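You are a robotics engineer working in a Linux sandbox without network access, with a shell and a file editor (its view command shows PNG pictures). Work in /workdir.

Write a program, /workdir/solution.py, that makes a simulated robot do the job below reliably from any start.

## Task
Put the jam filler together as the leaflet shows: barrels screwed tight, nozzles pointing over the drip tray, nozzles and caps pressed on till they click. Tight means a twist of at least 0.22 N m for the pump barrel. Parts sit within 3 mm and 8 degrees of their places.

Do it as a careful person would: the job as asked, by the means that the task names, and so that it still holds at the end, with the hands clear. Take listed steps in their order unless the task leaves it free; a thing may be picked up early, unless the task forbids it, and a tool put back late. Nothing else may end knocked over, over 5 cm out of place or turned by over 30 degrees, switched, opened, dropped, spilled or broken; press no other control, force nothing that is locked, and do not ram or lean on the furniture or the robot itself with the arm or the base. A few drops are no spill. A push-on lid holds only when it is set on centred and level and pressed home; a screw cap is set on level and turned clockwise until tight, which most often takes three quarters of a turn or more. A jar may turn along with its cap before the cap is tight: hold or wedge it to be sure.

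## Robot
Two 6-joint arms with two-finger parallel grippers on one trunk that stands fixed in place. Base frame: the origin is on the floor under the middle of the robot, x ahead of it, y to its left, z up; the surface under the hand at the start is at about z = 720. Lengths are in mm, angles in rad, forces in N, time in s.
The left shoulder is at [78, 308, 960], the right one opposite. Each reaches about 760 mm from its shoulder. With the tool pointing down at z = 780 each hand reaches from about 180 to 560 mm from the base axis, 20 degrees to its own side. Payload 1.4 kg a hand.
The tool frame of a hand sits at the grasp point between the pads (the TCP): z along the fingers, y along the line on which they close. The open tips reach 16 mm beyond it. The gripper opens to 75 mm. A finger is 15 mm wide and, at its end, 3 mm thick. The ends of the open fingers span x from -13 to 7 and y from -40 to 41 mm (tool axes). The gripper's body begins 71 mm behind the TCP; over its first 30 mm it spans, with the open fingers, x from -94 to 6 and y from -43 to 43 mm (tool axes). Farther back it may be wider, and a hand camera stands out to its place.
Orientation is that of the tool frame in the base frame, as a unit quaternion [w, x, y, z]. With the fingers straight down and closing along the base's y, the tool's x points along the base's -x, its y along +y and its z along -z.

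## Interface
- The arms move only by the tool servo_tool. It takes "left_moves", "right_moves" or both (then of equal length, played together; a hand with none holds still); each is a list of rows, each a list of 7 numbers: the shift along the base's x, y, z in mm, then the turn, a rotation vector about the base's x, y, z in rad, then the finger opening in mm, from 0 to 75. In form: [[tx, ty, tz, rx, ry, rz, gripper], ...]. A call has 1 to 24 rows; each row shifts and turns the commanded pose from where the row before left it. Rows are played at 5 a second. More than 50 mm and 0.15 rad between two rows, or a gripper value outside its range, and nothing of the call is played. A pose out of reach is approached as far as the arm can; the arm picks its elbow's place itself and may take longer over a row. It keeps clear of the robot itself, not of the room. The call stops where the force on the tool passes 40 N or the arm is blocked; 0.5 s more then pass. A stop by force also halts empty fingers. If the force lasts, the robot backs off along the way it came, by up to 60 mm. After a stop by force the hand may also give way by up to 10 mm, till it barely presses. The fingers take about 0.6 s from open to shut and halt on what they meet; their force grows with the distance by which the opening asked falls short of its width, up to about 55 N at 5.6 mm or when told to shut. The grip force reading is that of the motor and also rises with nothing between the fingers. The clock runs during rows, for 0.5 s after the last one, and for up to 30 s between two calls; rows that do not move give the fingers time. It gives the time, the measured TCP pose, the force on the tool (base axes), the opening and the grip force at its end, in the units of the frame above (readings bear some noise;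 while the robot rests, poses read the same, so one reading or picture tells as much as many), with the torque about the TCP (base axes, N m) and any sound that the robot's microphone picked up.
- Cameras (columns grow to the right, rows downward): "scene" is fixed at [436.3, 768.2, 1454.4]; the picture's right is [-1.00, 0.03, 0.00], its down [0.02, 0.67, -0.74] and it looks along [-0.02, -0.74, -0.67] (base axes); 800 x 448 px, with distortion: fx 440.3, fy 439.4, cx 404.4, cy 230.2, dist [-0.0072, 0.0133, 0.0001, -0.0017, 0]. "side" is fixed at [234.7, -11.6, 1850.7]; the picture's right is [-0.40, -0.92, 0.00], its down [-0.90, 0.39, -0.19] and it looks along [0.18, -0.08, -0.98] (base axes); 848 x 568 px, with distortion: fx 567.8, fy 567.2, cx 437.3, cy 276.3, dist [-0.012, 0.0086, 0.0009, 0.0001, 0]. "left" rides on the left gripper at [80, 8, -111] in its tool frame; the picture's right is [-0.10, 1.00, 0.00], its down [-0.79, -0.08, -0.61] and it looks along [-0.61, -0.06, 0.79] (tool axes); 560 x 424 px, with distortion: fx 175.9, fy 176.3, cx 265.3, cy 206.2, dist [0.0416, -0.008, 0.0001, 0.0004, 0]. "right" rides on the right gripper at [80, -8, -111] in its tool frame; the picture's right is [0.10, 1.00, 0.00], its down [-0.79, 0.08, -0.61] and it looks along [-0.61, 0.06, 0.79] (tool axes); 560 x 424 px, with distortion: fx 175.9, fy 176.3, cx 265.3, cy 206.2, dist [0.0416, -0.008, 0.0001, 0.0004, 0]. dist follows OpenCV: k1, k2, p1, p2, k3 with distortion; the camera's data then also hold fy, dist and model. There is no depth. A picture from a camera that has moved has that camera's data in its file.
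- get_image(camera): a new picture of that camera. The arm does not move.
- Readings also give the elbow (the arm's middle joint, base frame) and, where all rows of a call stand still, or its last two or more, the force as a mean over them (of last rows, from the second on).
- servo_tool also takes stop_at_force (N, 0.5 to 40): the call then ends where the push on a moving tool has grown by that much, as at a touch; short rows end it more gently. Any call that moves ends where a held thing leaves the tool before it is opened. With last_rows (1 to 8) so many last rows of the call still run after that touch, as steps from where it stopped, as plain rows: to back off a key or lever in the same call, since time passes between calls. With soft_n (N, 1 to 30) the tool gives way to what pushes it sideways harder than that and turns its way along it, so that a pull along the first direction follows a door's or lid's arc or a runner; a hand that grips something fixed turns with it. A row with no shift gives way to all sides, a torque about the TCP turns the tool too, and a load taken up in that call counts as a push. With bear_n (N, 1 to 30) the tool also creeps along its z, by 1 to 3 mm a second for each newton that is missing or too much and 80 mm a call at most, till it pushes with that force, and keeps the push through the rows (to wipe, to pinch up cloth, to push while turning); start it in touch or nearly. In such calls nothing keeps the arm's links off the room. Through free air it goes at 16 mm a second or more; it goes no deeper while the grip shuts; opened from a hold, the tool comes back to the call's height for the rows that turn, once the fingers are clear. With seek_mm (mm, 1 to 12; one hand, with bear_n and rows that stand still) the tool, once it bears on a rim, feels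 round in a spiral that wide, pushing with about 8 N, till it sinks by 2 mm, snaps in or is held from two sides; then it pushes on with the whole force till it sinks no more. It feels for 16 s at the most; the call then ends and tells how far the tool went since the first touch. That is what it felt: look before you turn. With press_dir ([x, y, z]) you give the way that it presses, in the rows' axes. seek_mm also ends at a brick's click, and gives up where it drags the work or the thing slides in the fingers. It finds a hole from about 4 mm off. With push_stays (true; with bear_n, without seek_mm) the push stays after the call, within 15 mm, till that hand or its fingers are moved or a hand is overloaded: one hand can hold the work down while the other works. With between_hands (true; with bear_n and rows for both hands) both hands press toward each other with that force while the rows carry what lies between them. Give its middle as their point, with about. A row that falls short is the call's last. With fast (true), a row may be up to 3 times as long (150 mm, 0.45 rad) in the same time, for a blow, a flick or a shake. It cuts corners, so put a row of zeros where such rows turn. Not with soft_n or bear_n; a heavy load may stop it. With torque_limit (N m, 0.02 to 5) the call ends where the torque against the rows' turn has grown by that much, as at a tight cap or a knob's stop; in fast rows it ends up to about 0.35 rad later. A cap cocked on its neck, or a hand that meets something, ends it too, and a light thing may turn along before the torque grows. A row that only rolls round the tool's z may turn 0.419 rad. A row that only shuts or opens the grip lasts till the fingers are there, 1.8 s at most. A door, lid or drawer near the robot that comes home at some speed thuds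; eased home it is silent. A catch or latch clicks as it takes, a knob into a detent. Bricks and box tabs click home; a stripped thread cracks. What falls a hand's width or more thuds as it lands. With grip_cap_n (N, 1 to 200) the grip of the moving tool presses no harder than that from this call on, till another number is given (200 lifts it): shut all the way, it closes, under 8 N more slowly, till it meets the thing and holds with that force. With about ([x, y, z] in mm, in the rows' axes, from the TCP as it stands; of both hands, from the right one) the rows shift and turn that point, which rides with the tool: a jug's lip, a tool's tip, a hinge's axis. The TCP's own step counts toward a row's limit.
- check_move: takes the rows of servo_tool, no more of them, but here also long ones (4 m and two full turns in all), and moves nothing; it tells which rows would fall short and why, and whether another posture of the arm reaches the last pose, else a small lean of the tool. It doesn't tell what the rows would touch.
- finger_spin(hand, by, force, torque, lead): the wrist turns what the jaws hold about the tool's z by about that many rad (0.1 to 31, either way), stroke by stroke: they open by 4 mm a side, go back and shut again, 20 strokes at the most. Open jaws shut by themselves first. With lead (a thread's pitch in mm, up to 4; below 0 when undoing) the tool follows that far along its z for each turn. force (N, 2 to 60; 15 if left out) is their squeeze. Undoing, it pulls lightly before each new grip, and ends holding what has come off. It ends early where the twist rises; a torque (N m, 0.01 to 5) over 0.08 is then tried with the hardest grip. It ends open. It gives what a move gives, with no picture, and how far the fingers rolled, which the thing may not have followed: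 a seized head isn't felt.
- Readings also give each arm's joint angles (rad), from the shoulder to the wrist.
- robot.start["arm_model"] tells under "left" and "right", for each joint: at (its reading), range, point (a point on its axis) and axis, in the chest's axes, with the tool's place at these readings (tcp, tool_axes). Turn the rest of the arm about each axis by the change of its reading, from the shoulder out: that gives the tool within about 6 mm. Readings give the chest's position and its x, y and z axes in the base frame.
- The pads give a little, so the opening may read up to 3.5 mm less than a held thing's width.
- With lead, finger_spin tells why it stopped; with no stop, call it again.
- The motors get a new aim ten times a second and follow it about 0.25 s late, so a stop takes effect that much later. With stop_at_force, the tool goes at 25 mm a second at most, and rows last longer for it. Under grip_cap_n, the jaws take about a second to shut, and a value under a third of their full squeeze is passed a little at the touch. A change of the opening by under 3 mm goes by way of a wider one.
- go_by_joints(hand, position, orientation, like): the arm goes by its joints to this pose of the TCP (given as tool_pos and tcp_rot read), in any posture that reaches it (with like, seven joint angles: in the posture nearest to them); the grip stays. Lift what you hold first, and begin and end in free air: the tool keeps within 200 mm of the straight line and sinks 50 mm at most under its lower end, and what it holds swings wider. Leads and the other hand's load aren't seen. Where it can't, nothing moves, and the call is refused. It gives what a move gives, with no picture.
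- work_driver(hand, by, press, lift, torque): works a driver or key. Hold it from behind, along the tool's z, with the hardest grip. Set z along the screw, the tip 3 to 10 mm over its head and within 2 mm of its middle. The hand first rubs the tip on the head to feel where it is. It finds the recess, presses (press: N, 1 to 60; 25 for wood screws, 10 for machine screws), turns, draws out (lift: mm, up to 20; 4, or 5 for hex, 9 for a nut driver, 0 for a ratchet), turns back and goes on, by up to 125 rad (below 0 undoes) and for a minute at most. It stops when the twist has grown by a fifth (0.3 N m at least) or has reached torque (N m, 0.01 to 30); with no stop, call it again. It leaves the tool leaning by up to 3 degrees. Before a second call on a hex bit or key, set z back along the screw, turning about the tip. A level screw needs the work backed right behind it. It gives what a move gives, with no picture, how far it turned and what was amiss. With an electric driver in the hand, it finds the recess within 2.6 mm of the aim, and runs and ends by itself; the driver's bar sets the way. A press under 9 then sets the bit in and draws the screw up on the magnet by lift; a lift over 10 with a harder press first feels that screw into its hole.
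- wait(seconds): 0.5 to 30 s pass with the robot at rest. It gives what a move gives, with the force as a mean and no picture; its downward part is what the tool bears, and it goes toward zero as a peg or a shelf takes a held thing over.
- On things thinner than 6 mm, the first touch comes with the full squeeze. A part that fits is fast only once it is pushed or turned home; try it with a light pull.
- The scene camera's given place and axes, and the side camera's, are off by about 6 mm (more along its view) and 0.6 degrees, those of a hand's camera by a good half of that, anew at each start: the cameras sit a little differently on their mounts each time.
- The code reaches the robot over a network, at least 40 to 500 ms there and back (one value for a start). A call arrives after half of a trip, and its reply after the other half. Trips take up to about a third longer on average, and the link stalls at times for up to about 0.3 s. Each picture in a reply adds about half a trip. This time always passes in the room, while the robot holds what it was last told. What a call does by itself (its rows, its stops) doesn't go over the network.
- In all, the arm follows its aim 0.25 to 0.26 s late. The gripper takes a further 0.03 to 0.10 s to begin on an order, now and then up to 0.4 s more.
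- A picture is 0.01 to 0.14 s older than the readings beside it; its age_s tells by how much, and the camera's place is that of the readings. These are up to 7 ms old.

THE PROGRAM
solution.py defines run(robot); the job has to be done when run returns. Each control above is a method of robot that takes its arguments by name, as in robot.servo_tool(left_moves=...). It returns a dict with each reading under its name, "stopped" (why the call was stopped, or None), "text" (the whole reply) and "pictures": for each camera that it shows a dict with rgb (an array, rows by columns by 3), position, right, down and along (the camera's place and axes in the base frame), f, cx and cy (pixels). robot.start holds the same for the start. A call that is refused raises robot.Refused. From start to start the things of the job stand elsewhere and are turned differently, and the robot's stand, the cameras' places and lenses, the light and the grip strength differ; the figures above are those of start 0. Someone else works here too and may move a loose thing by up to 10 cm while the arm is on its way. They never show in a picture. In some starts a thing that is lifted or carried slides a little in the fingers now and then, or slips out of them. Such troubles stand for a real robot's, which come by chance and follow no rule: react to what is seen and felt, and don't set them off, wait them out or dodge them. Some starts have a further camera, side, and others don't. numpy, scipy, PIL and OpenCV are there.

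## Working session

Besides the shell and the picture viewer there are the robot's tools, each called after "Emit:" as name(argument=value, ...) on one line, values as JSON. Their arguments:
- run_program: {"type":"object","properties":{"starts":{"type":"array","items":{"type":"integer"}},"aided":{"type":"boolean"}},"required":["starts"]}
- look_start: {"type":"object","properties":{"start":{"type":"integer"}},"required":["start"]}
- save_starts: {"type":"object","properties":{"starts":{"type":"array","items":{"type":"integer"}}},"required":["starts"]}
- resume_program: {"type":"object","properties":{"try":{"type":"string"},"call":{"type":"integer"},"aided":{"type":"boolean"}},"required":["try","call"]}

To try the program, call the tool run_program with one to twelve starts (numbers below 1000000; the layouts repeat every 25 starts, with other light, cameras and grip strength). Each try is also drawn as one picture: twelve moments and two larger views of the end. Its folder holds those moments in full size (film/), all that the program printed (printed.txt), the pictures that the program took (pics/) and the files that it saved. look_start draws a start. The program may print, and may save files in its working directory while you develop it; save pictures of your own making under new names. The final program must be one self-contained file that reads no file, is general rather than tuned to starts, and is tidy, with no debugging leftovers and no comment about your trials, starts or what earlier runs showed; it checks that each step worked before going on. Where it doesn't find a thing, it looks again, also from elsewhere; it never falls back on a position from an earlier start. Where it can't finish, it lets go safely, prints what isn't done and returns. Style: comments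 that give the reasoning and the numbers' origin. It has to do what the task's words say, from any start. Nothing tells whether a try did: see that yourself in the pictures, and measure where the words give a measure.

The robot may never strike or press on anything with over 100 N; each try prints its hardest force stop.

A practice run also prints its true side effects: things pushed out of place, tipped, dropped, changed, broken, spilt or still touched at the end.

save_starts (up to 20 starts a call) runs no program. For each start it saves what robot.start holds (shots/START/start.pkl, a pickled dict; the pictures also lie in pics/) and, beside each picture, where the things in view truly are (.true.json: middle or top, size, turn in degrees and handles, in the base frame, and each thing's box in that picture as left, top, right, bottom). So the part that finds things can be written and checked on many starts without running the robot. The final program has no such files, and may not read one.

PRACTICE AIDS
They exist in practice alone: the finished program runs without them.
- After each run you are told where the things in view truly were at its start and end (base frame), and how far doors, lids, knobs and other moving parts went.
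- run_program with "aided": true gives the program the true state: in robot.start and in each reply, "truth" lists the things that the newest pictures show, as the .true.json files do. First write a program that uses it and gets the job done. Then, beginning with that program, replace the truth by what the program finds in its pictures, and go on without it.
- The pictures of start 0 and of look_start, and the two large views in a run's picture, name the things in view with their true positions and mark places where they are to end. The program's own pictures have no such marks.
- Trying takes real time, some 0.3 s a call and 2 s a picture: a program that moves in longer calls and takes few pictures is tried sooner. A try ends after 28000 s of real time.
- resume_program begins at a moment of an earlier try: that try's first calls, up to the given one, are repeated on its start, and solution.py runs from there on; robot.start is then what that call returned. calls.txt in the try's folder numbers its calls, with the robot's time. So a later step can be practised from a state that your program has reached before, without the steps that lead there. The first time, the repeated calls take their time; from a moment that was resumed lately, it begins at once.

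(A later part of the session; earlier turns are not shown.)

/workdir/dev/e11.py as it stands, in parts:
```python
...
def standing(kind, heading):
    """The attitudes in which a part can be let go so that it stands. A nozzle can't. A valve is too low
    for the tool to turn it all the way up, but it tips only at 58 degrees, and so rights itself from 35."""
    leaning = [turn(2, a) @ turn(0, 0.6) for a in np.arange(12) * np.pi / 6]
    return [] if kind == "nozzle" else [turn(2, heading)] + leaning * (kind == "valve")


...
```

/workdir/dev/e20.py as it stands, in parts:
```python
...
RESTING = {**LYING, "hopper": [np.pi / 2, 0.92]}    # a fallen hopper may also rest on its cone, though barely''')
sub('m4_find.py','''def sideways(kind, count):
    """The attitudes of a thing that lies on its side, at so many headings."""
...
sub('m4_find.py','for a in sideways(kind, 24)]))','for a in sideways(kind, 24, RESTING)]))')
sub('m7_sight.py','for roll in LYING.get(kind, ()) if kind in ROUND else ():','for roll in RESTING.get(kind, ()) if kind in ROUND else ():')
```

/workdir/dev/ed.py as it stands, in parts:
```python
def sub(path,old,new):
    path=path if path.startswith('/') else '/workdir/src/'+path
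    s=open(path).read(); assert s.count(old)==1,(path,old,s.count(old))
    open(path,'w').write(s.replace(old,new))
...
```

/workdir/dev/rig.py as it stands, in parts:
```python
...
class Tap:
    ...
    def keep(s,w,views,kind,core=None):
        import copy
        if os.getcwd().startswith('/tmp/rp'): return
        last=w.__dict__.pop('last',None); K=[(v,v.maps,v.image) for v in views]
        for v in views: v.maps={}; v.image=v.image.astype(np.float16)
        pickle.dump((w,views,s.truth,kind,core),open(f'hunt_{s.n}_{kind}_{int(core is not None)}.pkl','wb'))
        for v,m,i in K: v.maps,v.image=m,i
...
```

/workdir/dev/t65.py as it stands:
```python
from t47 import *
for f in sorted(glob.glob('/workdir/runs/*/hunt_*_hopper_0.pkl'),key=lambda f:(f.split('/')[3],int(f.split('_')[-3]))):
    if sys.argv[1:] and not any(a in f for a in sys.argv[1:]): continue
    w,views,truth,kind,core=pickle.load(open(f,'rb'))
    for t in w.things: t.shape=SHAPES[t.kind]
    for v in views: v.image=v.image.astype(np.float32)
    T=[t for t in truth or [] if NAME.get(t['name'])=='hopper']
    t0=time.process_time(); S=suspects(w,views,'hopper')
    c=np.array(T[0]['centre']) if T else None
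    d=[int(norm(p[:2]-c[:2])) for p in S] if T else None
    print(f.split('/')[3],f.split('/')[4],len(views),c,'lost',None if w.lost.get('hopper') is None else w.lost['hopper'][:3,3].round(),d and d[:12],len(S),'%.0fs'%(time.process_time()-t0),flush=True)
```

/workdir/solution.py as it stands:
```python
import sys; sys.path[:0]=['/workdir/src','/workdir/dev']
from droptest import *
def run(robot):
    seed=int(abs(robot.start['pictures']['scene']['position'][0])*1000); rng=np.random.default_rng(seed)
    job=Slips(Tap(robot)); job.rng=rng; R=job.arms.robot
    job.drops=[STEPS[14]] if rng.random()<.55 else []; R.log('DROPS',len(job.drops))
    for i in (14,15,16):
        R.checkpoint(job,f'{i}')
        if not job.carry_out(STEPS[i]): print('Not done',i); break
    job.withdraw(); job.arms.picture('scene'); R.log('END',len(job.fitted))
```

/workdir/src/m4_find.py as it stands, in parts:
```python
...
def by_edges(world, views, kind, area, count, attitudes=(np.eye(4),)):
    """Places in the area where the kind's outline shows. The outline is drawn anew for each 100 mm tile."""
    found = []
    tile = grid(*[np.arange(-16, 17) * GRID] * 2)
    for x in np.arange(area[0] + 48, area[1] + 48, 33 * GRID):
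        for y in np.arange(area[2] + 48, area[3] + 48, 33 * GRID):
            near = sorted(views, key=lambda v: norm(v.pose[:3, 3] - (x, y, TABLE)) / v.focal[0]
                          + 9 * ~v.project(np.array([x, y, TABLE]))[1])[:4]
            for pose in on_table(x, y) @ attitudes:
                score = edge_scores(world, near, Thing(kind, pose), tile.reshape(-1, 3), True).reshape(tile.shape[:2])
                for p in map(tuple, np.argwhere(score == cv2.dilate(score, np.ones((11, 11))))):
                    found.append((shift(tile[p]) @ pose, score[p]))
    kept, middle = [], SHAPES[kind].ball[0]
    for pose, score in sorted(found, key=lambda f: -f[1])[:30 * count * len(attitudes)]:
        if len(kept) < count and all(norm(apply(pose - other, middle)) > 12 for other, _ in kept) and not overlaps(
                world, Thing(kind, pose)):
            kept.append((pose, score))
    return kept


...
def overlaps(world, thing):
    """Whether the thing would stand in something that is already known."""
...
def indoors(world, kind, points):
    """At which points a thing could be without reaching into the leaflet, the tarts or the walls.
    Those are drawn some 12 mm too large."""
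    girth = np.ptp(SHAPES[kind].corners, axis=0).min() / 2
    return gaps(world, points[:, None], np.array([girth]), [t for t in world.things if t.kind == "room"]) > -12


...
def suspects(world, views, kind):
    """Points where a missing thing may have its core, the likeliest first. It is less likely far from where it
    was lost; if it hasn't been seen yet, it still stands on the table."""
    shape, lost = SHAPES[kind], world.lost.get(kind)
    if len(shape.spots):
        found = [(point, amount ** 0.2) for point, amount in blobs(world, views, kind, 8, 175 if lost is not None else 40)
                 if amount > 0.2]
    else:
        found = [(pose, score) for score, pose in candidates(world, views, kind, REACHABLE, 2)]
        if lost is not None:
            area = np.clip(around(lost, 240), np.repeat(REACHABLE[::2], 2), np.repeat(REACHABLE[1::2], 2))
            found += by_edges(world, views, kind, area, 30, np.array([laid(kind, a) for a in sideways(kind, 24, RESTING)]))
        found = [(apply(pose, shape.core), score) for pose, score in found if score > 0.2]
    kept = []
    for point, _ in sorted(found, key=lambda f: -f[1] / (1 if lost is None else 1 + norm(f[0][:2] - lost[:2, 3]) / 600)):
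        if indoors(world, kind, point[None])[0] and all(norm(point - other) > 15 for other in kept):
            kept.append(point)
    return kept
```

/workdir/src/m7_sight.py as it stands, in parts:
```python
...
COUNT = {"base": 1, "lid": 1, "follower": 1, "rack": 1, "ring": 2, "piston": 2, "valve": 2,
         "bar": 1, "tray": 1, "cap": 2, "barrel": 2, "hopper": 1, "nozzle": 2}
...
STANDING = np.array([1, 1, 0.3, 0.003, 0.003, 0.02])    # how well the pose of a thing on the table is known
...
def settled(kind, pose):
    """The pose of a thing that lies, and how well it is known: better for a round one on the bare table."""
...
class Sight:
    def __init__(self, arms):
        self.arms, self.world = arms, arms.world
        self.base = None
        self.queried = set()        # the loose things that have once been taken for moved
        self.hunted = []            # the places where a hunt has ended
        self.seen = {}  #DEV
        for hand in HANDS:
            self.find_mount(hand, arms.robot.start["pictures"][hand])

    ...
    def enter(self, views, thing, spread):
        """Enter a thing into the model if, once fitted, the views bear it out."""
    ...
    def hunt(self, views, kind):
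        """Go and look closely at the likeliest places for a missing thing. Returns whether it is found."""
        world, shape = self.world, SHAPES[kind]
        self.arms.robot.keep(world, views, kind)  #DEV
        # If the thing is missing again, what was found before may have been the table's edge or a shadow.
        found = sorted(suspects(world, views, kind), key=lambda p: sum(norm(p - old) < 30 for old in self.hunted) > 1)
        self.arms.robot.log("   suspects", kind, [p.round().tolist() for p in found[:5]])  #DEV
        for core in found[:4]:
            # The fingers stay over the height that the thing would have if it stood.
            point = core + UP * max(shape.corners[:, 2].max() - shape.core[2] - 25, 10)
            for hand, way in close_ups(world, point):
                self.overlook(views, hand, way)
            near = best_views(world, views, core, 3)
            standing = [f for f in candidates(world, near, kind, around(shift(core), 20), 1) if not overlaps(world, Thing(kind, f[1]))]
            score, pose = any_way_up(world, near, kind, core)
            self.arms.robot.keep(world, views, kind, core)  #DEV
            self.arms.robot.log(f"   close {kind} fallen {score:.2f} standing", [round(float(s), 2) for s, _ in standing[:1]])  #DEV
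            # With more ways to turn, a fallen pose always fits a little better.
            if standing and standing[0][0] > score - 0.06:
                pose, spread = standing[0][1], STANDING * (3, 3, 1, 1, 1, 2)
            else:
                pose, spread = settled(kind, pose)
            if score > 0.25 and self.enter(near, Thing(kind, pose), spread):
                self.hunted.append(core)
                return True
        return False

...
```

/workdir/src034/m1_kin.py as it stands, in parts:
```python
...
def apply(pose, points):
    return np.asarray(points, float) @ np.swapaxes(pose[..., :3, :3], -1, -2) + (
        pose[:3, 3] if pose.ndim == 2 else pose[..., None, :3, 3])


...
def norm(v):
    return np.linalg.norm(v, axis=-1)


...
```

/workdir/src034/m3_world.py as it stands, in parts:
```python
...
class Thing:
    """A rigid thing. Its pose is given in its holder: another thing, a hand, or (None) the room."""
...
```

```bash
cd /workdir/dev; cat > e21.py <<'EOF'
from ed import *
sub('m4_find.py','''        if len(kept) < count and all(norm(apply(pose - other, middle)) > 12 for other, _ in kept) and not overlaps(
                world, Thing(kind, pose)):
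            kept.append((pose, score))''','''        if (len(kept) < count and all(norm(apply(pose - other, middle)) > 12 for other, _ in kept)
                and indoors(world, kind, apply(pose, middle)[None])[0] and not overlaps(world, Thing(kind, pose))):
            kept.append((pose, score))''')
sub('m4_find.py','''        if indoors(world, kind, point[None])[0] and all(norm(point - other) > 15 for other in kept):''','''        if all(norm(point - other) > 15 for other in kept):''')
sub('m7_sight.py','''        self.hunted = []            # the places where a hunt has ended''','''        self.hunted = {kind: [] for kind in COUNT}      # the places that were looked at for it, and whether it was there''')
sub('m7_sight.py','''        world, shape = self.world, SHAPES[kind]
        self.arms.robot.keep(world, views, kind)  #DEV
        # If the thing is missing again, what was found before may have been the table's edge or a shadow.
        found = sorted(suspects(world, views, kind), key=lambda p: sum(norm(p - old) < 30 for old in self.hunted) > 1)
''','''        world, shape = self.world, SHAPES[kind]

        def stale(point):
            # If it was found there twice and is missing again, that may have been the table's edge or a shadow.
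            return sum(1 if there else 2 for old, there in self.hunted[kind] if norm(point - old) < 30) > 1

        self.arms.robot.keep(world, views, kind)  #DEV
        found = sorted(suspects(world, views, kind), key=stale)
''')
sub('m7_sight.py','''                pose, spread = standing[0][1], STANDING * (3, 3, 1, 1, 1, 2)
            else:
                pose, spread = settled(kind, pose)
            if score > 0.25 and self.enter(near, Thing(kind, pose), spread):
                self.hunted.append(core)
                return True
''','''                score, pose, spread = max(score, standing[0][0]), standing[0][1], STANDING * (3, 3, 1, 1, 1, 2)
            else:
                pose, spread = settled(kind, pose)
            # Any clutter passes for steel, so that takes more proof.
            there = score > (0.25 if len(shape.spots) else 0.38) and self.enter(near, Thing(kind, pose), spread)
            self.hunted[kind].append((core, there))
            if there:
                return True
''')
EOF
python e21.py; export OMP_NUM_THREADS=1 OPENBLAS_NUM_THREADS=1; python - <<'EOF'
from rig import *
print([k for k in COUNT if not len(SHAPES[k].spots)])
EOF
cd /workdir; grep -h "close \(hopper\|barrel\|bar\|tray\|nozzle\|piston\)" -A1 runs/0[23]*/log.txt | grep "close \(barrel\|bar\|tray\|piston\)\|enter \(barrel\|bar\|tray\|piston\)" | cut -c1-140 | head -70
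cd dev;  (python t65.py 034_start308/hunt_[59] 026_ > /tmp/a.txt 2>&1 &  python t65.py 034_start313/hunt_[46] 031_start246/hunt_6 031_start246/hunt_71 034_start317 > /tmp/b.txt 2>&1; wait); cat /tmp/a.txt /tmp/b.txt
```

```text
['base', 'barrel', 'hopper']
294    close bar fallen 0.00 standing []
300    close bar fallen 0.28 standing []
300    enter bar 181/0.33 lean 79 [ 555.3 -241.9  756.7] 
306    close bar fallen 0.30 standing [0.09]
306    enter bar 143/0.34 lean 173 [545.5 222.7 735.1] 
312    close bar fallen 0.21 standing []
335    close bar fallen 0.00 standing []
339    close bar fallen 0.00 standing []
344    close bar fallen 0.11 standing []
349    close bar fallen 0.31 standing [0.09]
349    enter bar 157/0.36 lean 110 [637.6 215.1 732.3] 
113    close barrel fallen 0.37 standing [0.23]
113    enter barrel 145/0.41 lean 96 [455.  173.8 740.3] 
123    close barrel fallen 0.59 standing [0.21]
123    enter barrel 121/0.85 lean 93 [385.4 227.5 743.6] d[-1.4 -3.5] z-8 tilt93
64    close piston fallen 0.23 standing []
68    close piston fallen 0.00 standing []
73    close barrel fallen 0.40 standing [0.17]
73    enter barrel 173/0.46 lean 97 [604.7 161.1 743.2] d[-2.7  1.9] z-8 tilt93
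93    close piston fallen 0.45 standing [0.33]
93    enter piston 86/0.55 lean 1 [653.7 148.5 768.4] d[-2.7  2.5] z0 tilt0
115    close piston fallen 0.00 standing []
120    close piston fallen 0.26 standing []
120    enter piston 170/0.29 lean 16 [662.2 145.6 772. ] d[-11.2   5.4] z0 tilt0
124    close barrel fallen 0.51 standing [0.18]
124    enter barrel 160/0.53 lean 97 [605.  161.1 742.7] d[-3.   1.9] z-8 tilt93
146    close piston fallen 0.41 standing [0.31]
146    enter piston 96/0.50 lean 0 [654.3 149.2 768.8] d[-3.3  1.8] z0 tilt0
169    close piston fallen 0.00 standing []
174    close barrel fallen 0.50 standing [0.16]
174    enter barrel 147/0.62 lean 93 [605.2 160.8 742.4] d[-3.2  2.2] z-8 tilt93
194    close piston fallen 0.43 standing [0.35]
194    enter piston 98/0.52 lean 0 [654.4 149.2 768.8] d[-3.4  1.8] z0 tilt0
344    close piston fallen 0.71 standing [0.36]
344    enter piston 165/0.85 lean 53 [606.6 105.4 760.1] d[-3.6  2.6] z-5 tilt56
383    close piston fallen 0.30 standing []
383    enter piston 117/0.33 lean 32 [341.7 369.9 780. ] 
388    close piston fallen 0.25 standing []
392    close piston fallen 0.00 standing []
413    close piston fallen 0.28 standing []
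413    enter piston 81/0.32 lean 109 [355.1 411.5 730.7] 
417    close piston fallen 0.00 standing []
708    close piston fallen 0.69 standing [0.25]
708    enter piston 135/0.81 lean 91 [ 557.1 -191.1  734.5] d[ 2.9 -2.9] z-4 tilt92
513    close piston fallen 0.68 standing [0.27]
513    enter piston 175/0.82 lean 99 [629.5 184.1 730.4] d[-1.5 -0.1] z-17 tilt99
380    close barrel fallen 0.54 standing [0.52]
380    enter barrel 194/0.61 lean 0 [634.6 182.1 754.3] d[6.4 0.9] z0 tilt0
680    close piston fallen 0.68 standing [0.27]
680    enter piston 159/0.83 lean 98 [537.6 186.4 731.5] d[6.4 0.6] z-19 tilt99
767    close bar fallen 0.71 standing [0.37]
767    enter bar 204/0.80 lean 93 [282.6 -91.6 729.6] d[4.4 0.6] z0 tilt90
576    close piston fallen 0.71 standing [0.25]
576    enter piston 169/0.81 lean 99 [406.5 249.8 730.6] d[-0.5  1.2] z-19 tilt99
641    close piston fallen 0.72 standing [0.42]
641    enter piston 140/0.83 lean 99 [503.8 235.  731. ] d[1.2 3. ] z-15 tilt99
632    close piston fallen 0.61 standing [0.35]
632    enter piston 71/0.68 lean 99 [680.3 -68.9 730.5] d[2.7 4.9] z-15 tilt99
565    close bar fallen 0.74 standing [0.73]
565    enter bar 281/0.85 lean 0 [354.6  12.2 731.8] d[ 2.4 -1.2] z0 tilt0
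494    close barrel fallen 0.29 standing [0.16]
494    enter barrel 146/0.24 lean 92 [266.6 350.9 742.8] 
499    close barrel fallen 0.33 standing [0.22]
499    enter barrel 125/0.38 lean 106 [262.9 440.8 753.1] 
506    close barrel fallen 0.24 standing [0.13]
514    close barrel fallen 0.32 standing [0.21]
514    enter barrel 134/0.38 lean 102 [263.7 394.3 748.8] 
533    close barrel fallen 0.30 standing [0.15]
533    enter barrel 160/0.27 lean 99 [309.9  77.3 753.3] 
540    close barrel fallen 0.29 standing [0.21]
026_start175 hunt_152_hopper_0.pkl 4 [ 640. -176.  768.] lost [ 619. -115.  837.] [8, 94, 247, 224, 265, 28, 114, 98, 95, 73, 19, 97] 34 26s
026_start175 hunt_209_hopper_0.pkl 4 [ 640. -176.  768.] lost [769. -45. 756.] [2, 43, 190, 16, 62, 104, 116, 35, 94, 192, 524, 26] 33 19s
026_start176 hunt_311_hopper_0.pkl 4 [563. -92. 816.] lost [589. -49. 822.] [332, 140, 133, 150, 301, 134, 166, 277, 130, 172, 170, 148] 32 24s
026_start176 hunt_378_hopper_0.pkl 4 [ 700. -121.  772.] lost [766. -14. 767.] [3, 460, 424, 341, 429, 476, 416, 417, 242, 123, 131, 395] 15 24s
031_start246 hunt_692_hopper_0.pkl 4 [ 534. -166.  773.] lost [629. -63. 827.] [30, 76, 181, 10, 13, 47, 208, 19, 69, 190, 23, 42] 32 25s
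031_start246 hunt_713_hopper_0.pkl 4 [ 534. -166.  773.] lost [436.  16. 720.] [224, 10, 34, 260, 168, 215, 208, 179, 209, 51, 315, 298] 34 23s
034_start317 hunt_50_hopper_0.pkl 4 [699. -79. 765.] lost [600.  29. 827.] [4, 41, 154, 17, 371, 349, 108, 27, 363, 363, 252, 317] 31 24s
```

```bash
cd /workdir/dev; python build.py /workdir/built035.py; python lint.py /workdir/built035.py 2>&1 | grep -v "unused local" | head -20; awk 'length>120' /workdir/built035.py | wc -l; sed -n 1,490p /workdir/built035.py
```

```text
2522 lines; longest 135
unused globals ['run']
unused methods [] unused attrs []
unknown []
19
"""Puts the jam filler together.

The leaflet's order is: drip tray, nozzles, valves, sealing rings, barrels, pistons, cross bar, caps,
hopper, follower, lid. Every fit has about a millimetre of play, while the arms' readings are off by
several millimetres and degrees. So one Kalman filter holds the arms' errors, the cameras' places and the
pose of every thing, and each picture updates it by matching the outlines of simple models of the parts.
Lengths are in mm, angles in rad, forces in N; poses are 4 x 4 matrices in the robot's base frame.
"""
from collections import namedtuple
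from contextlib import suppress
from functools import cached_property, lru_cache

import cv2
import numpy as np
from scipy.spatial import ConvexHull
from scipy.spatial.transform import Rotation

HANDS = ("left", "right")
UP = np.array([0.0, 0.0, 1.0])
TABLE = 720.0                       # height of the work surface, from the task


# --------------------------------------------------------------------------
# Rigid motions, as 4 x 4 matrices (stacks of them where that saves loops)
# --------------------------------------------------------------------------

def turn(axis, angle):
    """Rotation about the x (0), y (1) or z (2) axis."""
    angle = np.asarray(angle, float)
    i, j = (axis + 1) % 3, (axis + 2) % 3
    out = np.zeros(angle.shape + (4, 4))
    out[..., axis, axis] = out[..., 3, 3] = 1
    out[..., i, i] = out[..., j, j] = np.cos(angle)
    out[..., j, i] = np.sin(angle)
    out[..., i, j] = -np.sin(angle)
    return out


def shift(x, y=None, z=None):
    v = np.asarray(x, float) if y is None else np.stack(np.broadcast_arrays(x, y, z), -1)
    out = np.zeros(v.shape[:-1] + (4, 4)) + np.eye(4)
    out[..., :3, 3] = v
    return out


def motion(step):
    """The motion of a shift (3 numbers) and a rotation vector (3 more)."""
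    out = shift(step[:3])
    out[:3, :3] = cv2.Rodrigues(np.array(step[3:6], float))[0]
    return out


def between(a, b):
    """Shift and rotation vector, in the outer frame's axes, that take pose a to pose b."""
    spin = Rotation.from_matrix(b[..., :3, :3] @ np.swapaxes(a[..., :3, :3], -1, -2))
    return np.concatenate([b[..., :3, 3] - a[..., :3, 3], spin.as_rotvec()], -1)


def stepped(pose, step):
    """The pose shifted, and turned about its own origin, in the outer frame's axes."""
    out = pose.copy()
    out[:3, :3] = motion(step)[:3, :3] @ pose[:3, :3]
    out[:3, 3] += step[:3]
    return out


def inv(pose):
    return np.linalg.inv(pose)


def apply(pose, points):
    return np.asarray(points, float) @ np.swapaxes(pose[..., :3, :3], -1, -2) + (
        pose[:3, 3] if pose.ndim == 2 else pose[..., None, :3, 3])


def yaw_of(pose):
    return np.arctan2(pose[..., 1, 0], pose[..., 0, 0])


def lean_of(pose):
    return np.arccos(np.clip(pose[..., 2, 2], -1, 1))


def wrap(angle):
    return (angle + np.pi) % (2 * np.pi) - np.pi


def norm(v):
    return np.linalg.norm(v, axis=-1)


DOWN = np.diag([-1.0, 1.0, -1.0, 1.0])


def tool(heading, tilt):
    """Fingers leaning by tilt from straight down toward heading; they close on a level line."""
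    return turn(2, heading) @ turn(1, -np.asarray(tilt)) @ DOWN


# --------------------------------------------------------------------------
# Arm kinematics. The lengths and joint ranges are those of robot.start["arm_model"].
# --------------------------------------------------------------------------

SIDE = {"left": 1.0, "right": -1.0}
UPPER, FORE, WRIST = 264.0, (245.0, 60.0), 74.0
WRIST_TO_TCP = np.array([44.0, 0.0, 166.3])
JOINT_LOW = np.array([-2.583, -1.536, 0.035, -1.536, 0.035, -2.059])
JOINT_HIGH = np.array([3.019, 2.059, 3.054, 1.536, 3.107, 2.059])
JOINT_AXES = (2, 1, 1, 1, 0, 2)


def shoulder(hand):
    return np.array([60.0, 300.0 * SIDE[hand], 960.0])


def chain(hand, q):
    """The frames of the six joints, and last that of the tool."""
    s, q = SIDE[hand], np.asarray(q, float)
    steps = ((shoulder(hand), -s * q[..., 0]), ((20, 0, 0), q[..., 1]),
             ((0, 0, UPPER), q[..., 2] - np.pi / 2), ((FORE[0], 0, FORE[1]), q[..., 3] - np.pi / 2),
             ((0, 0, -WRIST), s * (q[..., 4] - np.pi / 2)), ((0, 0, 0), s * q[..., 5]))
    frames = [np.eye(4)]
    for axis, (offset, angle) in zip(JOINT_AXES, steps):
        frames.append(frames[-1] @ shift(offset) @ turn(axis, angle))
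    return frames[1:] + [frames[-1] @ DOWN @ shift(WRIST_TO_TCP)]


def forward(hand, q):
    return chain(hand, q)[-1]


def joint_lines(hand, frames):
    """A point on each joint's axis, and the axis."""
    s = SIDE[hand]
    axes = [f[..., :3, a] * k for f, a, k in zip(frames, JOINT_AXES, (-s, 1, 1, 1, s, s))]
    return np.stack([f[..., :3, 3] for f in frames[:6]], -2), np.stack(axes, -2)


def inverse(hand, pose):
    """Joint angles with the elbow up, and how far (rad) they keep from every limit."""
    s = SIDE[hand]
    wrist = pose[..., :3, 3] - pose[..., :3, :3] @ WRIST_TO_TCP - shoulder(hand)
    swing = np.arctan2(wrist[..., 1], wrist[..., 0])
    m = turn(2, -swing) @ pose @ DOWN
    pitch = np.arctan2(m[..., 0, 2], m[..., 2, 2])
    u = np.hypot(wrist[..., 0], wrist[..., 1]) - 20 + WRIST * np.sin(pitch)
    z = wrist[..., 2] + WRIST * np.cos(pitch)
    fore = np.hypot(*FORE)
    cos = (u * u + z * z - UPPER ** 2 - fore ** 2) / (2 * UPPER * fore)
    bend = np.arccos(np.clip(cos, -1, 1))
    q2 = np.arctan2(u, z) - np.arctan2(fore * np.sin(bend), UPPER + fore * np.cos(bend))
    q3 = bend + np.arctan2(FORE[1], FORE[0])
    q = np.stack([-s * swing, q2, q3, pitch - q2 - q3 + np.pi,
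                  np.pi / 2 - s * np.arcsin(np.clip(m[..., 1, 2], -1, 1)),
                  s * np.arctan2(m[..., 1, 0], m[..., 1, 1])], -1)
    # A nearly straight elbow is a limit too: there small steps of the tool need large ones of the joints.
    room = np.minimum(np.minimum(q - JOINT_LOW, JOINT_HIGH - q).min(-1), bend - 0.2)
    return q, np.where(cos > 1, 0.8 - cos, room)


# --------------------------------------------------------------------------
# What the things look like. All sizes are measured from pictures of them.
# --------------------------------------------------------------------------

# For each paint, the change of colour on entering it from something grey. The three colours' rows are nearly
# at right angles to the colour itself, so shading on the part hardly shifts its edge. Steel mirrors the room,
# so any change counts there.
RED, GREEN, BLUE, DARK, LIGHT, STEEL = range(6)
PAINTS = np.array([[0.33, -0.45, -0.47], [-0.53, 0.46, -0.50], [-0.66, -0.30, 0.42],
                   [-1 / 3] * 3, [1 / 3] * 3, [0, 0, 0]], np.float32)


def circle(r, z, n=8):
    a = np.arange(n) * 2 * np.pi / n
    return np.column_stack([r * np.cos(a), r * np.sin(a), np.full(n, z)])


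class Shape:
    """Edges to look for, spots of known colour, and solids that hide things and are in the way."""

    def __init__(self, paint=STEEL):
        self.paint = paint
        self.edges = np.zeros((0, 20))
        self.tubes, self.hulls = [], []
        self.spots = np.zeros((0, 3))
        self.corners = np.zeros((0, 3))

    def edge(self, paint, points, along, step, faces=(0, 0), radius=0.0, slope=0.0, side=0,
             trust=1.0, crease=0.0, sink=0.0):
        """Points of an edge between two faces or, with side, of the outline of a rod of that radius.

        An edge counts by trust where it is an outline. Where both its faces show it counts by crease,
        and seems sunk into the material by its rounding.
        """
        n = len(points)
        vectors = [np.broadcast_to(v, (n, 3)) for v in (points, along, *faces)]
        numbers = [np.broadcast_to(v, n) for v in (radius, slope, side, step, paint, trust, crease, sink)]
        self.edges = np.vstack([self.edges, np.column_stack(vectors + numbers)])

    def line(self, paint, a, b, faces, **more):
        a, b = np.array(a, float), np.array(b, float)
        n = max(2, int(norm(b - a) / 5))
        t = np.arange(1, n + 1)[:, None] / (n + 1)
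        self.edge(paint, a + t * (b - a), (b - a) / norm(b - a), norm(b - a) / n, faces, **more)

    def rim(self, paint, r, z, up=1, out=1, at=(0, 0), radius=0.0, **more):
        """A level circle between a face that looks up (or down) and a wall that looks out (or in)."""
        n = int(12 + r)
        a = (np.arange(n) + 0.5) * 2 * np.pi / n
        radial = np.column_stack([np.cos(a), np.sin(a), 0 * a])
        self.edge(paint, (r - out * radius) * radial + (*at, z - up * radius), np.cross(UP, radial),
                  2 * np.pi * r / n, (up * UP, out * radial), radius, **more)

    def flanks(self, paint, a, b, r0, r1=None, **more):
        a, b, r1 = np.array(a, float), np.array(b, float), r0 if r1 is None else r1
        length = norm(b - a)
        n = max(1, int(length / 4))
        t = np.arange(1, n + 1) / (n + 1)
        for side in (-1, 1):
            self.edge(paint, a + t[:, None] * (b - a), (b - a) / length, length / n,
                      radius=r0 + t * (r1 - r0), slope=(r1 - r0) / length, side=side, **more)

    def tube(self, paint, r, z0, z1, bore=0.0, at=(0, 0), show="top side foot", radius=0.0, **more):
        self.tubes.append((*at, bore, r, z0, z1))
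        self.corners = np.vstack([self.corners] + [
            (at[0] + r * np.cos(a), at[1] + r * np.sin(a), z)
            for a in np.arange(12) * np.pi / 6 for z in (z0, z1)])
        if "top" in show:
            self.rim(paint, r, z1, at=at, radius=radius, **more)
        if "foot" in show:
            self.rim(paint, r, z0, up=-1, at=at, radius=min(radius, 1.0), **more)
        if "side" in show:
            self.flanks(paint, (*at, z0), (*at, z1), r, **more)

    def hull(self, points):
        self.hulls.append(np.unique(ConvexHull(points).equations.round(6), axis=0))
        self.corners = np.vstack([self.corners, points])

    def box(self, paint, xs, ys, zs, show="", radius=0.0, **more):
        self.hull([(x, y, z) for x in xs for y in ys for z in zs])
        x0, x1, y0, y1 = xs[0] + radius, xs[1] - radius, ys[0] + radius, ys[1] - radius
        sides = (((x0, y0), (x1, y0), (0, -1, 0)), ((x0, y1), (x1, y1), (0, 1, 0)),
                 ((x0, y0), (x0, y1), (-1, 0, 0)), ((x1, y0), (x1, y1), (1, 0, 0)))
        for name, z, face in (("top", zs[1] - radius, UP), ("foot", zs[0] + radius, -UP)):
            for a, b, normal in sides if name in show else ():
                self.line(paint, (*a, z), (*b, z), (face, np.array(normal)), radius=radius, **more)

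    @cached_property
    def ball(self):
        """The middle and radius of a ball round the solids."""
        middle = (self.corners.min(0) + self.corners.max(0)) / 2
        return middle, norm(self.corners - middle).max() + 2

    @cached_property
    def core(self):
        """The middle of what is painted, or else of the whole."""
        return self.spots.mean(0) if len(self.spots) else self.ball[0]

    def outline(self, eye):
        """For an eye in the shape's frame: the edge points, their tangents and outward normals,
        paints and weights, and which of them are outline rather than crease."""
        e = self.edges
        centre, along, face1, face2 = e[:, 0:3], e[:, 3:6], e[:, 6:9], e[:, 9:12]
        radius, slope, side, _, paint, trust, crease, sink = e[:, 12:].T
        sight = eye - centre
        height = (sight * along).sum(1)
        toward = sight - height[:, None] * along
        distance = norm(toward) + 1e-9
        toward /= distance[:, None]
        across = np.cross(along, toward)
        shown = np.where(side != 0, 1, ((sight * face1).sum(1) > 0) * 1 + ((sight * face2).sum(1) > 0))
        side = np.where(side != 0, side, np.sign((across * (face1 + face2)).sum(1)))
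        cos = np.clip((radius + slope * height) / distance, -1, 1)
        out = cos[:, None] * toward + (side * np.sqrt(1 - cos * cos))[:, None] * across
        both = (shown == 2)[:, None]
        points = centre + np.where(both, (radius - sink)[:, None] * (face1 + face2), radius[:, None] * out)
        return (points, along + slope[:, None] * out, np.where(both, face2 - face1, out),
                paint.astype(int), np.choose(shown, (0, trust, crease)), shown == 1)

    def hides(self, eye, points, skin=1.0):
        """Which points lie behind or inside the solids, these being thinner by skin."""
        ray = points - eye
        ray[np.abs(ray) < 1e-9] = 1e-9
        hit = np.zeros(len(points), bool)
        flat = (ray[:, :2] ** 2).sum(1)
        for x, y, bore, r, z0, z1 in self.tubes:
            a, b = (z0 + skin - eye[2]) / ray[:, 2], (z1 - skin - eye[2]) / ray[:, 2]
            enter, leave = np.maximum(np.minimum(a, b), 0), np.minimum(np.maximum(a, b), 1)
            off = eye[:2] - (x, y)
            half = ray[:, :2] @ off
            near, first, last = (flat * t * t + 2 * half * t + off @ off
                                 for t in (np.clip(-half / flat, enter, leave), enter, leave))
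            in_wall = (bore == 0) | (np.maximum(first, last) > (bore + skin) ** 2)
            hit |= (enter < leave) & (near < (r - skin) ** 2) & in_wall
        for planes in self.hulls:
            rate = ray @ planes[:, :3].T
            t = -(planes[:, :3] @ eye + planes[:, 3] + skin) / np.where(rate == 0, 1e-9, rate)
            hit |= np.where(rate < 0, t, 0).max(1).clip(0) < np.where(rate >= 0, t, 1).min(1).clip(None, 1)
        return hit

    def distance(self, points):
        """How far the points lie outside the solids (below zero: inside)."""
        gap = np.full(len(points), np.inf)
        for x, y, bore, r, z0, z1 in self.tubes:
            rho = np.hypot(points[:, 0] - x, points[:, 1] - y)
            a = np.maximum(rho - r, bore - rho) if bore else rho - r
            b = np.maximum(points[:, 2] - z1, z0 - points[:, 2])
            gap = np.minimum(gap, np.where((a > 0) & (b > 0), np.hypot(a, b), np.maximum(a, b)))
        for planes in self.hulls:
            gap = np.minimum(gap, (points @ planes[:, :3].T + planes[:, 3]).max(1))
        return gap


# The filler's base has its origin on the table midway between the two necks, x away from the robot.
NECKS = ((0.0, 60.0), (0.0, -60.0))
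NOZZLE_SOCKETS = ((-40.0, 22.0), (-40.0, -22.0))
HOPPER_SOCKET = (72.0, 0.0)
# The rack has its origin under the hopper.
NOZZLE_HOLDERS = ((-75.0, 55.0), (-75.0, -55.0))


def part_shapes():
    shapes = {}

    s = shapes["base"] = Shape(LIGHT)
    s.box(LIGHT, (-123.3, 108.5), (-99.5, 99.5), (0, 11.5), "top", radius=1, trust=0.3)
    s.box(LIGHT, (-57, 100), (-87.7, 87.7), (14, 44), "top", radius=2, crease=0.3, sink=1.2)
    for places, r, bore, top in ((NECKS, 16.5, 12.3, 66), (NOZZLE_SOCKETS, 10.6, 6.1, 58.3),
                                 ((HOPPER_SOCKET,), 22.3, 17, 64)):
        for at in places:
            s.tube(STEEL, r, 44, top, bore, at, "top side", trust=0.25)
            s.rim(LIGHT, bore, top, out=-1, at=at, crease=0.7, sink=0.65)
    for y in (-60, 60):
        s.box(LIGHT, (-106, -71), (y - 3, y + 3), (14, 16.8), "top", trust=0.6)
    for x in (-118.5, -59):
        s.box(LIGHT, (x - 2.8, x + 2.8), (-29.5, 29.5), (14, 17), "top", trust=0.6)

    # What stands round the base and is only to be kept clear of: the walls, the leaflet, a tray of tarts.
    s = shapes["room"] = Shape()
    s.box(STEEL, (-600, 600), (-700, -620), (0, 900))
    s.box(STEEL, (470, 600), (-700, 900), (0, 900))
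    s.hull([(x, y, z) for y in (-225, 250) for x, z in ((205, 0), (340, 265), (400, 265), (400, 0))])
    s.box(STEEL, (-250, 200), (590, 800), (0, 35))

    s = shapes["rack"] = Shape(RED)         # it is told by the nozzles that stand in it
    s.spots = np.array([(x + a, y + b, 34.0) for x, y in NOZZLE_HOLDERS for a in (-4, 4) for b in (-4, 4)])
    s.box(DARK, (-99.3, 40.3), (-85.8, 85.8), (-0.8, 6), "top foot", trust=0.4)
    s.tube(DARK, 21.6, 6, 30, show="")
    for at in NOZZLE_HOLDERS:
        s.tube(DARK, 10, 6, 22, at=at, show="")

    s = shapes["tray"] = Shape(DARK)
    s.box(DARK, (-52, 52), (-22.8, 22.8), (0, 3), "foot")
    for sign in (-1, 1):
        s.box(DARK, sorted((52.5 * sign, 55 * sign)), (-25, 25), (2, 18))
        s.box(DARK, (-55, 55), sorted((22.5 * sign, 25 * sign)), (2, 18))
        s.line(DARK, (55 * sign, -22, 18), (55 * sign, 22, 18), (UP, (sign, 0, 0)))
        s.line(DARK, (-52, 25 * sign, 18), (52, 25 * sign, 18), (UP, (0, sign, 0)))
    s.spots = np.array([(x, y, 10.0) for x in (-45, -15, 15, 45) for y in (-16, 16)])

    s = shapes["nozzle"] = Shape(RED)
    s.tube(STEEL, 5, 0, 13, show="")
    s.tube(RED, 10.2, 13, 34)
    s.box(STEEL, (-63.5, -10), (-3.5, 3.5), (20.5, 27.5))
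    s.flanks(STEEL, (-12, 0, 24), (-57, 0, 24), 3.7)
    s.spots = circle(5, 24, 5)

    s = shapes["valve"] = Shape(GREEN)
    s.tube(GREEN, 11.3, 0.3, 10, radius=0.7)
    s.tube(GREEN, 6.6, 10, 20, show="top side", radius=0.7)
    s.spots = circle(6, 7, 5)

    s = shapes["ring"] = Shape(RED)
    s.tube(RED, 22.8, 0, 8, 17.3, radius=1)
    s.rim(RED, 17.2, 8, out=-1, radius=1)
    s.rim(RED, 17.2, 0, up=-1, out=-1, radius=1)
    s.spots = circle(20, 4, 10)

    s = shapes["barrel"] = Shape()
    s.tube(STEEL, 23.2, 0, 17, 17, show="side foot", trust=0.4)
    s.rim(DARK, 22.6, 17.9, trust=0, crease=0.6)
    s.tube(STEEL, 20.8, 17, 70, 17, show="side")
    s.rim(STEEL, 20.8, 70, trust=0.4)
    s.rim(LIGHT, 17.4, 70, out=-1, crease=1, sink=0.65)
    s.rim(LIGHT, 17.4, 0, up=-1, out=-1, crease=1, sink=0.65)

    s = shapes["piston"] = Shape(BLUE)
    s.tube(BLUE, 16.2, 0, 15.7, radius=0.7)
    s.tube(STEEL, 7, 15.5, 74.6, show="top side")
    s.tube(STEEL, 4, 74.6, 98, show="side")
    s.spots = circle(12, 7)

    s = shapes["bar"] = Shape(RED)
    s.box(STEEL, (-75, 75), (-11, 11), (0, 8), "top", crease=0.5)
    s.box(STEEL, (-75, 75), (-10.8, 10.8), (0, 8), "foot", trust=0.4)
    s.box(RED, (-29.6, 29.6), (-10.2, 10.2), (8, 24), "top foot", radius=1)
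    for x in (-60, 60):
        s.rim(LIGHT, 4.8, 8.2, out=-1, at=(x, 0), crease=1)
    s.spots = np.array([(x, y, 16.0) for x in (-24, -8, 8, 24) for y in (-5, 5)])

    s = shapes["cap"] = Shape(DARK)
    s.tube(DARK, 11.3, 0, 21.5, radius=3)
    s.spots = circle(5, 11, 5)

    s = shapes["hopper"] = Shape()
    s.tube(STEEL, 16.2, 0, 18.5, show="side foot")
    s.tube(STEEL, 24, 23, 33, show="")
    s.tube(STEEL, 35, 31, 42, show="")
    s.flanks(STEEL, (0, 0, 18.5), (0, 0, 41.5), 16.2, 45)
    s.tube(STEEL, 45, 41.5, 118, 42.5, crease=0.3)

    s = shapes["follower"] = Shape(GREEN)
    s.tube(GREEN, 40.3, 0, 4.3, show="top foot")
    s.tube(GREEN, 4.9, 4, 43, show="side", trust=0.3)
    s.tube(GREEN, 8.4, 43, 59.6, radius=1.5)
    s.spots = circle(33, 2, 12)

    s = shapes["lid"] = Shape(BLUE)
    s.tube(BLUE, 38.2, 0, 7, show="foot")
    s.tube(BLUE, 47.7, 7, 11.5, show="top foot")
    s.tube(BLUE, 9.3, 11.5, 32, show="top side", trust=0.3)
    s.spots = circle(40, 9, 12)
    return shapes


# A finger, by levels along the tool's z: (z, how far it reaches back in x, its thickness).
# Its front is flat at x = 7 and its pad lies at half the opening.
FINGER = ((16, -6, 2.5), (14, -6.7, 2.5), (-2, -20.1, 4.3), (-20, -33.5, 9), (-34, -55, 15.3), (-58, -90, 25))


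def gripper_shapes():
    shapes = {}
    for sign in (-1, 1):
        s = shapes["finger", sign] = Shape(DARK)
        for levels in (FINGER[:4], FINGER[3:]):
            s.hull([(x, sign * y, z) for z, back, thick in levels
                    for x in (8.5, back - 2) for y in (-1.3, thick + 2)])
        outer = [(7, sign * y, z) for y, z in ((2.0, 14), (4.8, -4), (8.3, -18), (15.3, -34), (21.8, -50))]
        inner = [(back, 0, z) for z, back, _ in FINGER[1:4]]
        for a, b in zip(outer, outer[1:]):
            s.line(DARK, a, b, ((1, 0, 0), (0, sign, 0.3)))
        for a, b in zip(inner, inner[1:]):
            s.line(DARK, a, b, ((0, -sign, 0), (-0.7, 0, 0.7)))
    s = shapes["palm"] = Shape(DARK)
    s.box(DARK, (-94, 9), (-48, 48), (-90, -58))
    s.tube(DARK, 32, -190, -85, at=(-44, 0), show="")
    s.flanks(DARK, (-44, 0, -88), (-44, 0, -108), 28.17)
    for sign in (-1, 1):
        s.line(DARK, (-20, sign * 36.8, -85), (-55, sign * 36.8, -85), (-UP, (0, sign, 0)))

    # The links, in the frames of their joints, only as things in the way.
    s = shapes["upper arm"] = Shape()
    s.box(STEEL, (-45, 45), (-55, 55), (-45, UPPER + 45))
    s = shapes["forearm"] = Shape()
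    s.box(STEEL, (-40, FORE[0] + 35), (-45, 45), (10, 100))
    s = shapes["wrist"] = Shape()
    s.box(STEEL, (-40, 100), (-40, 40), (-WRIST - 35, 35))
    s = shapes["trunk"] = Shape()           # the slab, its post and the arms' feet, with 10 mm to spare
    s.box(STEEL, (-88, 173), (-445, 445), (785, 866))
    s.tube(STEEL, 70, 0, 1300, show="")
    for hand in HANDS:
        s.tube(STEEL, 60, 860, 1000, at=shoulder(hand)[:2], show="")
    return shapes


SHAPES = {**part_shapes(), **gripper_shapes()}
KINDS = list(SHAPES)
FIXTURES = ("base", "rack")
ROUND = ("valve", "ring", "barrel", "piston", "cap", "hopper", "follower", "lid")
# How far a thing is rolled about its x when it rests on its side, as follows from its outline.
LYING = {"valve": [2.0], "barrel": [1.616], "piston": [1.718], "nozzle": [np.pi / 2, -np.pi / 2],
         **dict.fromkeys(("cap", "hopper", "bar", "tray"), [np.pi / 2])}
RESTING = {**LYING, "hopper": [np.pi / 2, 0.92]}    # a fallen hopper may also rest on its cone, though barely


# --------------------------------------------------------------------------
# Pictures
# --------------------------------------------------------------------------

def lookup(image, uv):
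    uv = uv.astype(np.float32)
    flat = np.resize(uv.reshape(-1, 2), (-(-uv[..., 0].size // 2000), 2000, 2))   # remap limits the sides
    out = cv2.remap(image, flat, None, cv2.INTER_LINEAR)
    return out.reshape((-1,) + image.shape[2:])[:uv[..., 0].size].reshape(uv.shape[:-1] + image.shape[2:])


def camera_pose(picture):
    u, _, v = np.linalg.svd(np.array([picture[k] for k in ("right", "down", "along")], float).T)
    pose = shift(picture["position"])
    pose[:3, :3] = u @ v
```

```bash
cd /workdir/src; grep -n '.\{121,\}' *.py | grep -v '#DEV'
```

```text
m3_world.py:275:            self.cov, cross, tied = np.pad(self.cov, (0, 6)), np.pad(cross, ((0, 0), (0, 6))), np.pad(tied, ((0, 0), (0, 6)))
m3_world.py:425:                                                       if t.shape.paint == paint and t.holder not in HANDS and t.kind != "rack"])
m4_find.py:108:        if len(found) < count and area[0] <= x <= area[1] and area[2] <= y <= area[3] and not overlaps(world, Thing(kind, pose)):
m4_find.py:181:        rough = [(pose, 1) for pose, _ in by_edges(world, views, kind, area, count + 2, turn(2, np.radians(range(-9, 10, 3))))]
m4_find.py:237:    attitudes = np.vstack([turn(2, np.linspace(0, 2 * np.pi, int(2 * np.pi * (np.sin(roll) if kind in ROUND else 1) / step) + 1,
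m4_find.py:244:            spins = [motion(np.r_[0, 0, 0, spin]) for spin in cube(size, size) if kind not in ROUND or abs(spin[2]) < 0.01]
m4_find.py:245:            score, pose = max(best_of(pose @ shift(shape.core) @ spins @ shift(-shape.core), cube(3, 1.5)), key=lambda f: f[0])
m4_find.py:255:        found = [(point, amount ** 0.2) for point, amount in blobs(world, views, kind, 8, 175 if lost is not None else 40)
m4_find.py:261:            found += by_edges(world, views, kind, area, 30, np.array([laid(kind, a) for a in sideways(kind, 24, RESTING)]))
m4_find.py:264:    for point, _ in sorted(found, key=lambda f: -f[1] / (1 if lost is None else 1 + norm(f[0][:2] - lost[:2, 3]) / 600)):
m5_plan.py:109:    outline = apply(tool(0, tilt), np.array([(x, 0, z) for z in range(-50, 17) for x in (7, np.interp(z, levels, backs))]))
m5_plan.py:135:        out += [Grip(shift(0, 0, 10.7) @ turn(0, side) @ shift(-FINGERTIPS), 21.5, 40, 30, side) for side in (-1.571, 1.571)]
m5_plan.py:165:            room = np.minimum(room, room * np.sin(q[:, 4]))     # with the wrist far aside, the joints turn more than the tool
m5_plan.py:344:            ways.append((norm(eye - point) + 300 * world.hidden(eye, point[None] - 15 * UP, world.things)[0], hand, pose))
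m7_sight.py:40:        self.hunted = {kind: [] for kind in COUNT}      # the places that were looked at for it, and whether it was there
m7_sight.py:140:        """Look for what is missing: first in the sockets (kind, fixture and pose on it) that it may have dropped into."""
m7_sight.py:143:        for kind, fixture, pose in sockets + [(kind, rack, pose) for rack in self.known("rack") for kind, pose in RACKED]:
m7_sight.py:145:            if kind in self.missing() and not any(norm((world.pose(t) - world.pose(thing))[:3, 3]) < 15 for t in self.known(kind)):
m7_sight.py:183:            standing = [f for f in candidates(world, near, kind, around(shift(core), 20), 1) if not overlaps(world, Thing(kind, f[1]))]
```

```bash
cd /workdir/src; cat m6_arms.py
```

```text
from m5_plan import *  #DEV
from contextlib import suppress


# --------------------------------------------------------------------------
# Driving the robot
# --------------------------------------------------------------------------

class Trouble(Exception):
    """A step didn't work out."""


TRIM = np.array([7.0] * 3 + [0.05] * 3)       # twice the most that friction keeps the tool from its command
TOUCH = 16.0                                  # N; twice the most that friction shows as a force in free air
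BORNE = 6.5                                   # N; more than it shows upward
VERBOSE = True  #DEV


class Arms:
    """Moves the hands to true poses, and keeps the world model up with what the robot reads and sees."""

    def __init__(self, robot):
        self.robot, self.world = robot, World()
        self.reading, self.clicks = {}, 0
        self.note(robot.start)
        self.command = dict(self.reading)       # rows count from the commanded pose, so it is kept track of
        self.drift = dict.fromkeys(HANDS, 0.0)  # mm by which that may have come to differ from the robot's own sum
        self.opening = dict.fromkeys(HANDS, 75.0)
        pictures = robot.start["pictures"]
        for hand in HANDS:
            self.world.mount[hand] = inv(self.reading[hand]) @ camera_pose(pictures[hand])
            self.world.parking[hand] = parking(self.world, hand, camera_pose(pictures["scene"])[:3, 3])

    def note(self, reply):
        self.reply = reply
        self.clicks += "snap" in (reply.get("heard") or "")
        for hand in HANDS:
            self.reading[hand] = pose = shift(reply[hand + "_tool_pos"])
            pose[:3, :3] = Rotation.from_quat(np.roll(reply[hand + "_tcp_rot"], -1)).as_matrix()
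            self.world.read(hand, pose)
            self.world.width[hand] = reply[hand + "_width"]

    def force(self, hand):
        return np.array(self.reply[hand + "_ft_force"], float)

    def play(self, hand, poses, opening=None, **options):
        """Play commanded poses, one a row. Returns why that was stopped, or None."""
        self.opening[hand] = self.opening[hand] if opening is None else float(opening)
        fine = [self.command[hand]]
        for pose in poses:
            start, step = fine[-1], between(fine[-1], pose)
            count = int(max(norm(step[:3]) / 49, norm(step[3:]) / 0.149)) + 1       # the longest row allowed
            fine += [stepped(start, step * (i + 1) / count) for i in range(count)]
        for i in range(1, len(fine), 24):
            way = np.array([self.command[hand], *fine[i:i + 24]])
            width = self.world.width[hand]
            before = self.reading[hand], self.reply["time_s"], self.drift[hand] > 4.9  #DEV
            rows = [[*step, self.opening[hand]] for step in between(way[:-1], way[1:]).round(5).tolist()]
            try:
                self.note(self.robot.servo_tool(**{hand + "_moves": rows}, **options))
            except self.robot.Refused as refusal:
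                raise Trouble(f"a move of the {hand} hand was refused: {refusal}") from None
            self.command[hand] = way[-1]
            self.drift[hand] += 0.05 * len(rows)
            self.robot.moved(hand, way, before, self.reading[hand], self.reply, options)  #DEV
            short = "out of reach" in self.reply["text"]
            if short: self.robot.log("   short", [l for l in self.reply["text"].split("\n") if "out of reach" in l][0][-110:])  #DEV
            if self.reply["stopped"] or short or "bear_n" in options:
                self.command[hand] = self.reading[hand]
                self.drift[hand] += 5
            load = self.world.load(hand)
            if load and not self.opening[hand] and (
                    self.world.width[hand] < width / 2 or "left the tool" in (self.reply["stopped"] or "")):
                self.world.forget(load)
                raise Trouble(f"the {load.kind} slipped out of the fingers")
            if self.reply["stopped"]:
                return self.reply["stopped"]
            if short:
                return "out of reach" if norm((fine[-1] - self.reading[hand])[:3, 3]) > 10 else None

    def follow(self, hand, corners, pace=35.0, **options):
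        """Go through joint angles by rows of pace mm at most, easing into each corner since the arm lags."""
        poses, q = [], inverse(hand, self.command[hand])[0]
        for goal in corners:
            fine = forward(hand, np.linspace(q, goal, 21))
            steps = between(fine[:-1], fine[1:])
            size = 20 * max(norm(steps[:, :3]).max() / pace, norm(steps[:, 3:]).max() / 0.13)
            if size > 0.01 or goal is corners[-1]:
                count = int(size) + 1
                shares = np.r_[np.arange(1, count), count - 0.3, count] / count
                poses += list(forward(hand, q + shares[:, None] * (goal - q)))
            q = goal
        return self.play(hand, poses, **options)

    def aim_for(self, hand, pose):
        """The command that brings the tool to a true pose."""
        q, room = self.world.joints_for(hand, pose)
        if room < -0.12:
            raise Trouble(f"the {hand} hand can't reach there")
        return forward(hand, q)

    def line(self, hand, pose, pace=20.0, **options):
        """Go straight to a true pose. Returns why that was stopped, or None."""
        start = self.command[hand]
        step = between(start, self.aim_for(hand, pose))
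        count = int(max(norm(step[:3]) / pace, norm(step[3:]) / 0.1)) + 1
        return self.play(hand, [stepped(start, step * (i + 1) / count) for i in range(count)], **options)

    def home_in(self, hand, pose, points, tolerance, trim=np.zeros(6)):
        """Bring these points of the tool to where the pose has them. Friction leaves the joints 2 to 4 mm
        short, and they jump as far when reversed, so small corrections only hunt. But the same way down
        ends within 0.5 mm of the same spot: the hand comes down anew each time, its command trimmed
        by most of the last miss. Returns the trim, which also holds for the way further down."""
        for i in range(6):
            way = [self.aim_for(hand, shift(0, 0, height) @ stepped(pose, trim)) for height in (12, 8, 4, 0)]
            if self.play(hand, way) or norm(self.force(hand)) > TOUCH:
                raise Trouble(f"the {hand} hand met something")
            now = self.world.tool(hand)
            miss = apply(pose, points) - apply(now, points)
            borne = self.force(hand)[2] > BORNE
            if borne:
                miss[:, 2] = 3
            spin = 0.6 * between(now, pose)[3:]
            lever = pose[:3, :3] @ np.mean(points, 0)
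            gain = (0.8, 0.8, 0.4 if i and not borne else 0.8)      # the height scatters by 2 mm from round to round
            trim = np.clip(trim + np.r_[gain * miss.mean(0) - np.cross(spin, lever), spin], -TRIM, TRIM)
            self.robot.log("     .", miss.round(1).tolist(), "borne" if borne else "") if VERBOSE else 0  #DEV
            if norm(miss[:, :2]).max() < tolerance and np.abs(miss[:, 2]).max() < 2:
                break
        self.robot.log("    home", i + 1, miss.round(1).tolist(), trim[:3], f"q3 {self.world.joints[hand][2]:.2f}")  #DEV
        return trim

    def go(self, hand, pose, **options):
        """Go straight to a true pose, where nothing should stop the hand."""
        stopped = self.line(hand, pose, **options)
        if stopped or norm(self.force(hand)) > TOUCH:
            raise Trouble(f"the {hand} hand met something")

    def rise(self, hand, height, way=UP):
        """Go straight up, and back toward the shoulder where the arm is too short for that."""
        pose = shift(height * way) @ self.world.tool(hand)
        self.go(hand, self.world.pose_at(hand, within_reach(self.world, hand, pose, 0.02)))
        self.anchor(hand)

    def lower(self, hand, pose, trim=np.zeros(6)):
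        """Go down to a true pose, or till something bears the hand. Friction can leave it 8 mm above its command.
        The arm gives 1 mm for 1.5 N, so short ways need no guard against force."""
        for extra in (0, 3, 6, 9):
            height = self.world.tool(hand)[2, 3] - pose[2, 3]
            if height < 1.5 or extra and self.force(hand)[2] > BORNE:
                break
            guard = {"stop_at_force": 9} if height > 14 else {}
            self.line(hand, shift(0, 0, -extra) @ stepped(pose, trim), pace=5 if guard else 3, **guard)

    def rest(self, hand):
        """Stop pushing: aim at where the hand is."""
        self.play(hand, [self.reading[hand]])

    def stay(self, hand, rows=1, **options):
        return self.play(hand, [self.command[hand]] * rows, **options)

    def anchor(self, hand):
        """Make the commanded pose known again; go_by_joints alone takes an absolute one. Free air only."""
        if self.drift[hand] > 2:
            pose = self.command[hand]
            with suppress(self.robot.Refused):      # at the very end of its reach; the guess has to do then
                self.note(self.robot.go_by_joints(
                    hand=hand, position=pose[:3, 3].tolist(),
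                    orientation=np.roll(Rotation.from_matrix(pose[:3, :3]).as_quat(), 1).tolist(),
                    like=np.insert(inverse(hand, pose)[0], 2, 0).tolist()))
                self.drift[hand] = 0.0

    def travel(self, hand, pose, opening=None):
        """Go to a true pose over everything that stands about, with the other arm out of the way."""
        self.park(other_hand(hand))
        self.cross(hand, pose, opening)

    def cross(self, hand, pose, opening=None):
        load = self.world.load(hand)
        wide = self.world.width[hand] if load else max(self.opening[hand], opening or 0)
        corners = route(self.world, hand, pose, wide, load)
        if self.follow(hand, list(corners[1:]), opening=opening):
            raise Trouble(f"the {hand} hand met something on its way")
        self.anchor(hand)

    def park(self, hand):
        pose = self.world.parking[hand].pose
        if norm((self.world.tool(hand) - pose)[:3, 3]) > 60:
            self.cross(hand, pose)

    def picture(self, camera):
        # At full stretch the forearm swings on for a second after a move, which the readings don't show.
        if camera in HANDS and self.world.joints[camera][2] < 0.62:
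            self.note(self.robot.wait(seconds=1))
        return self.world.new_view(camera, self.robot.get_image(camera=camera)["pictures"][camera])
```

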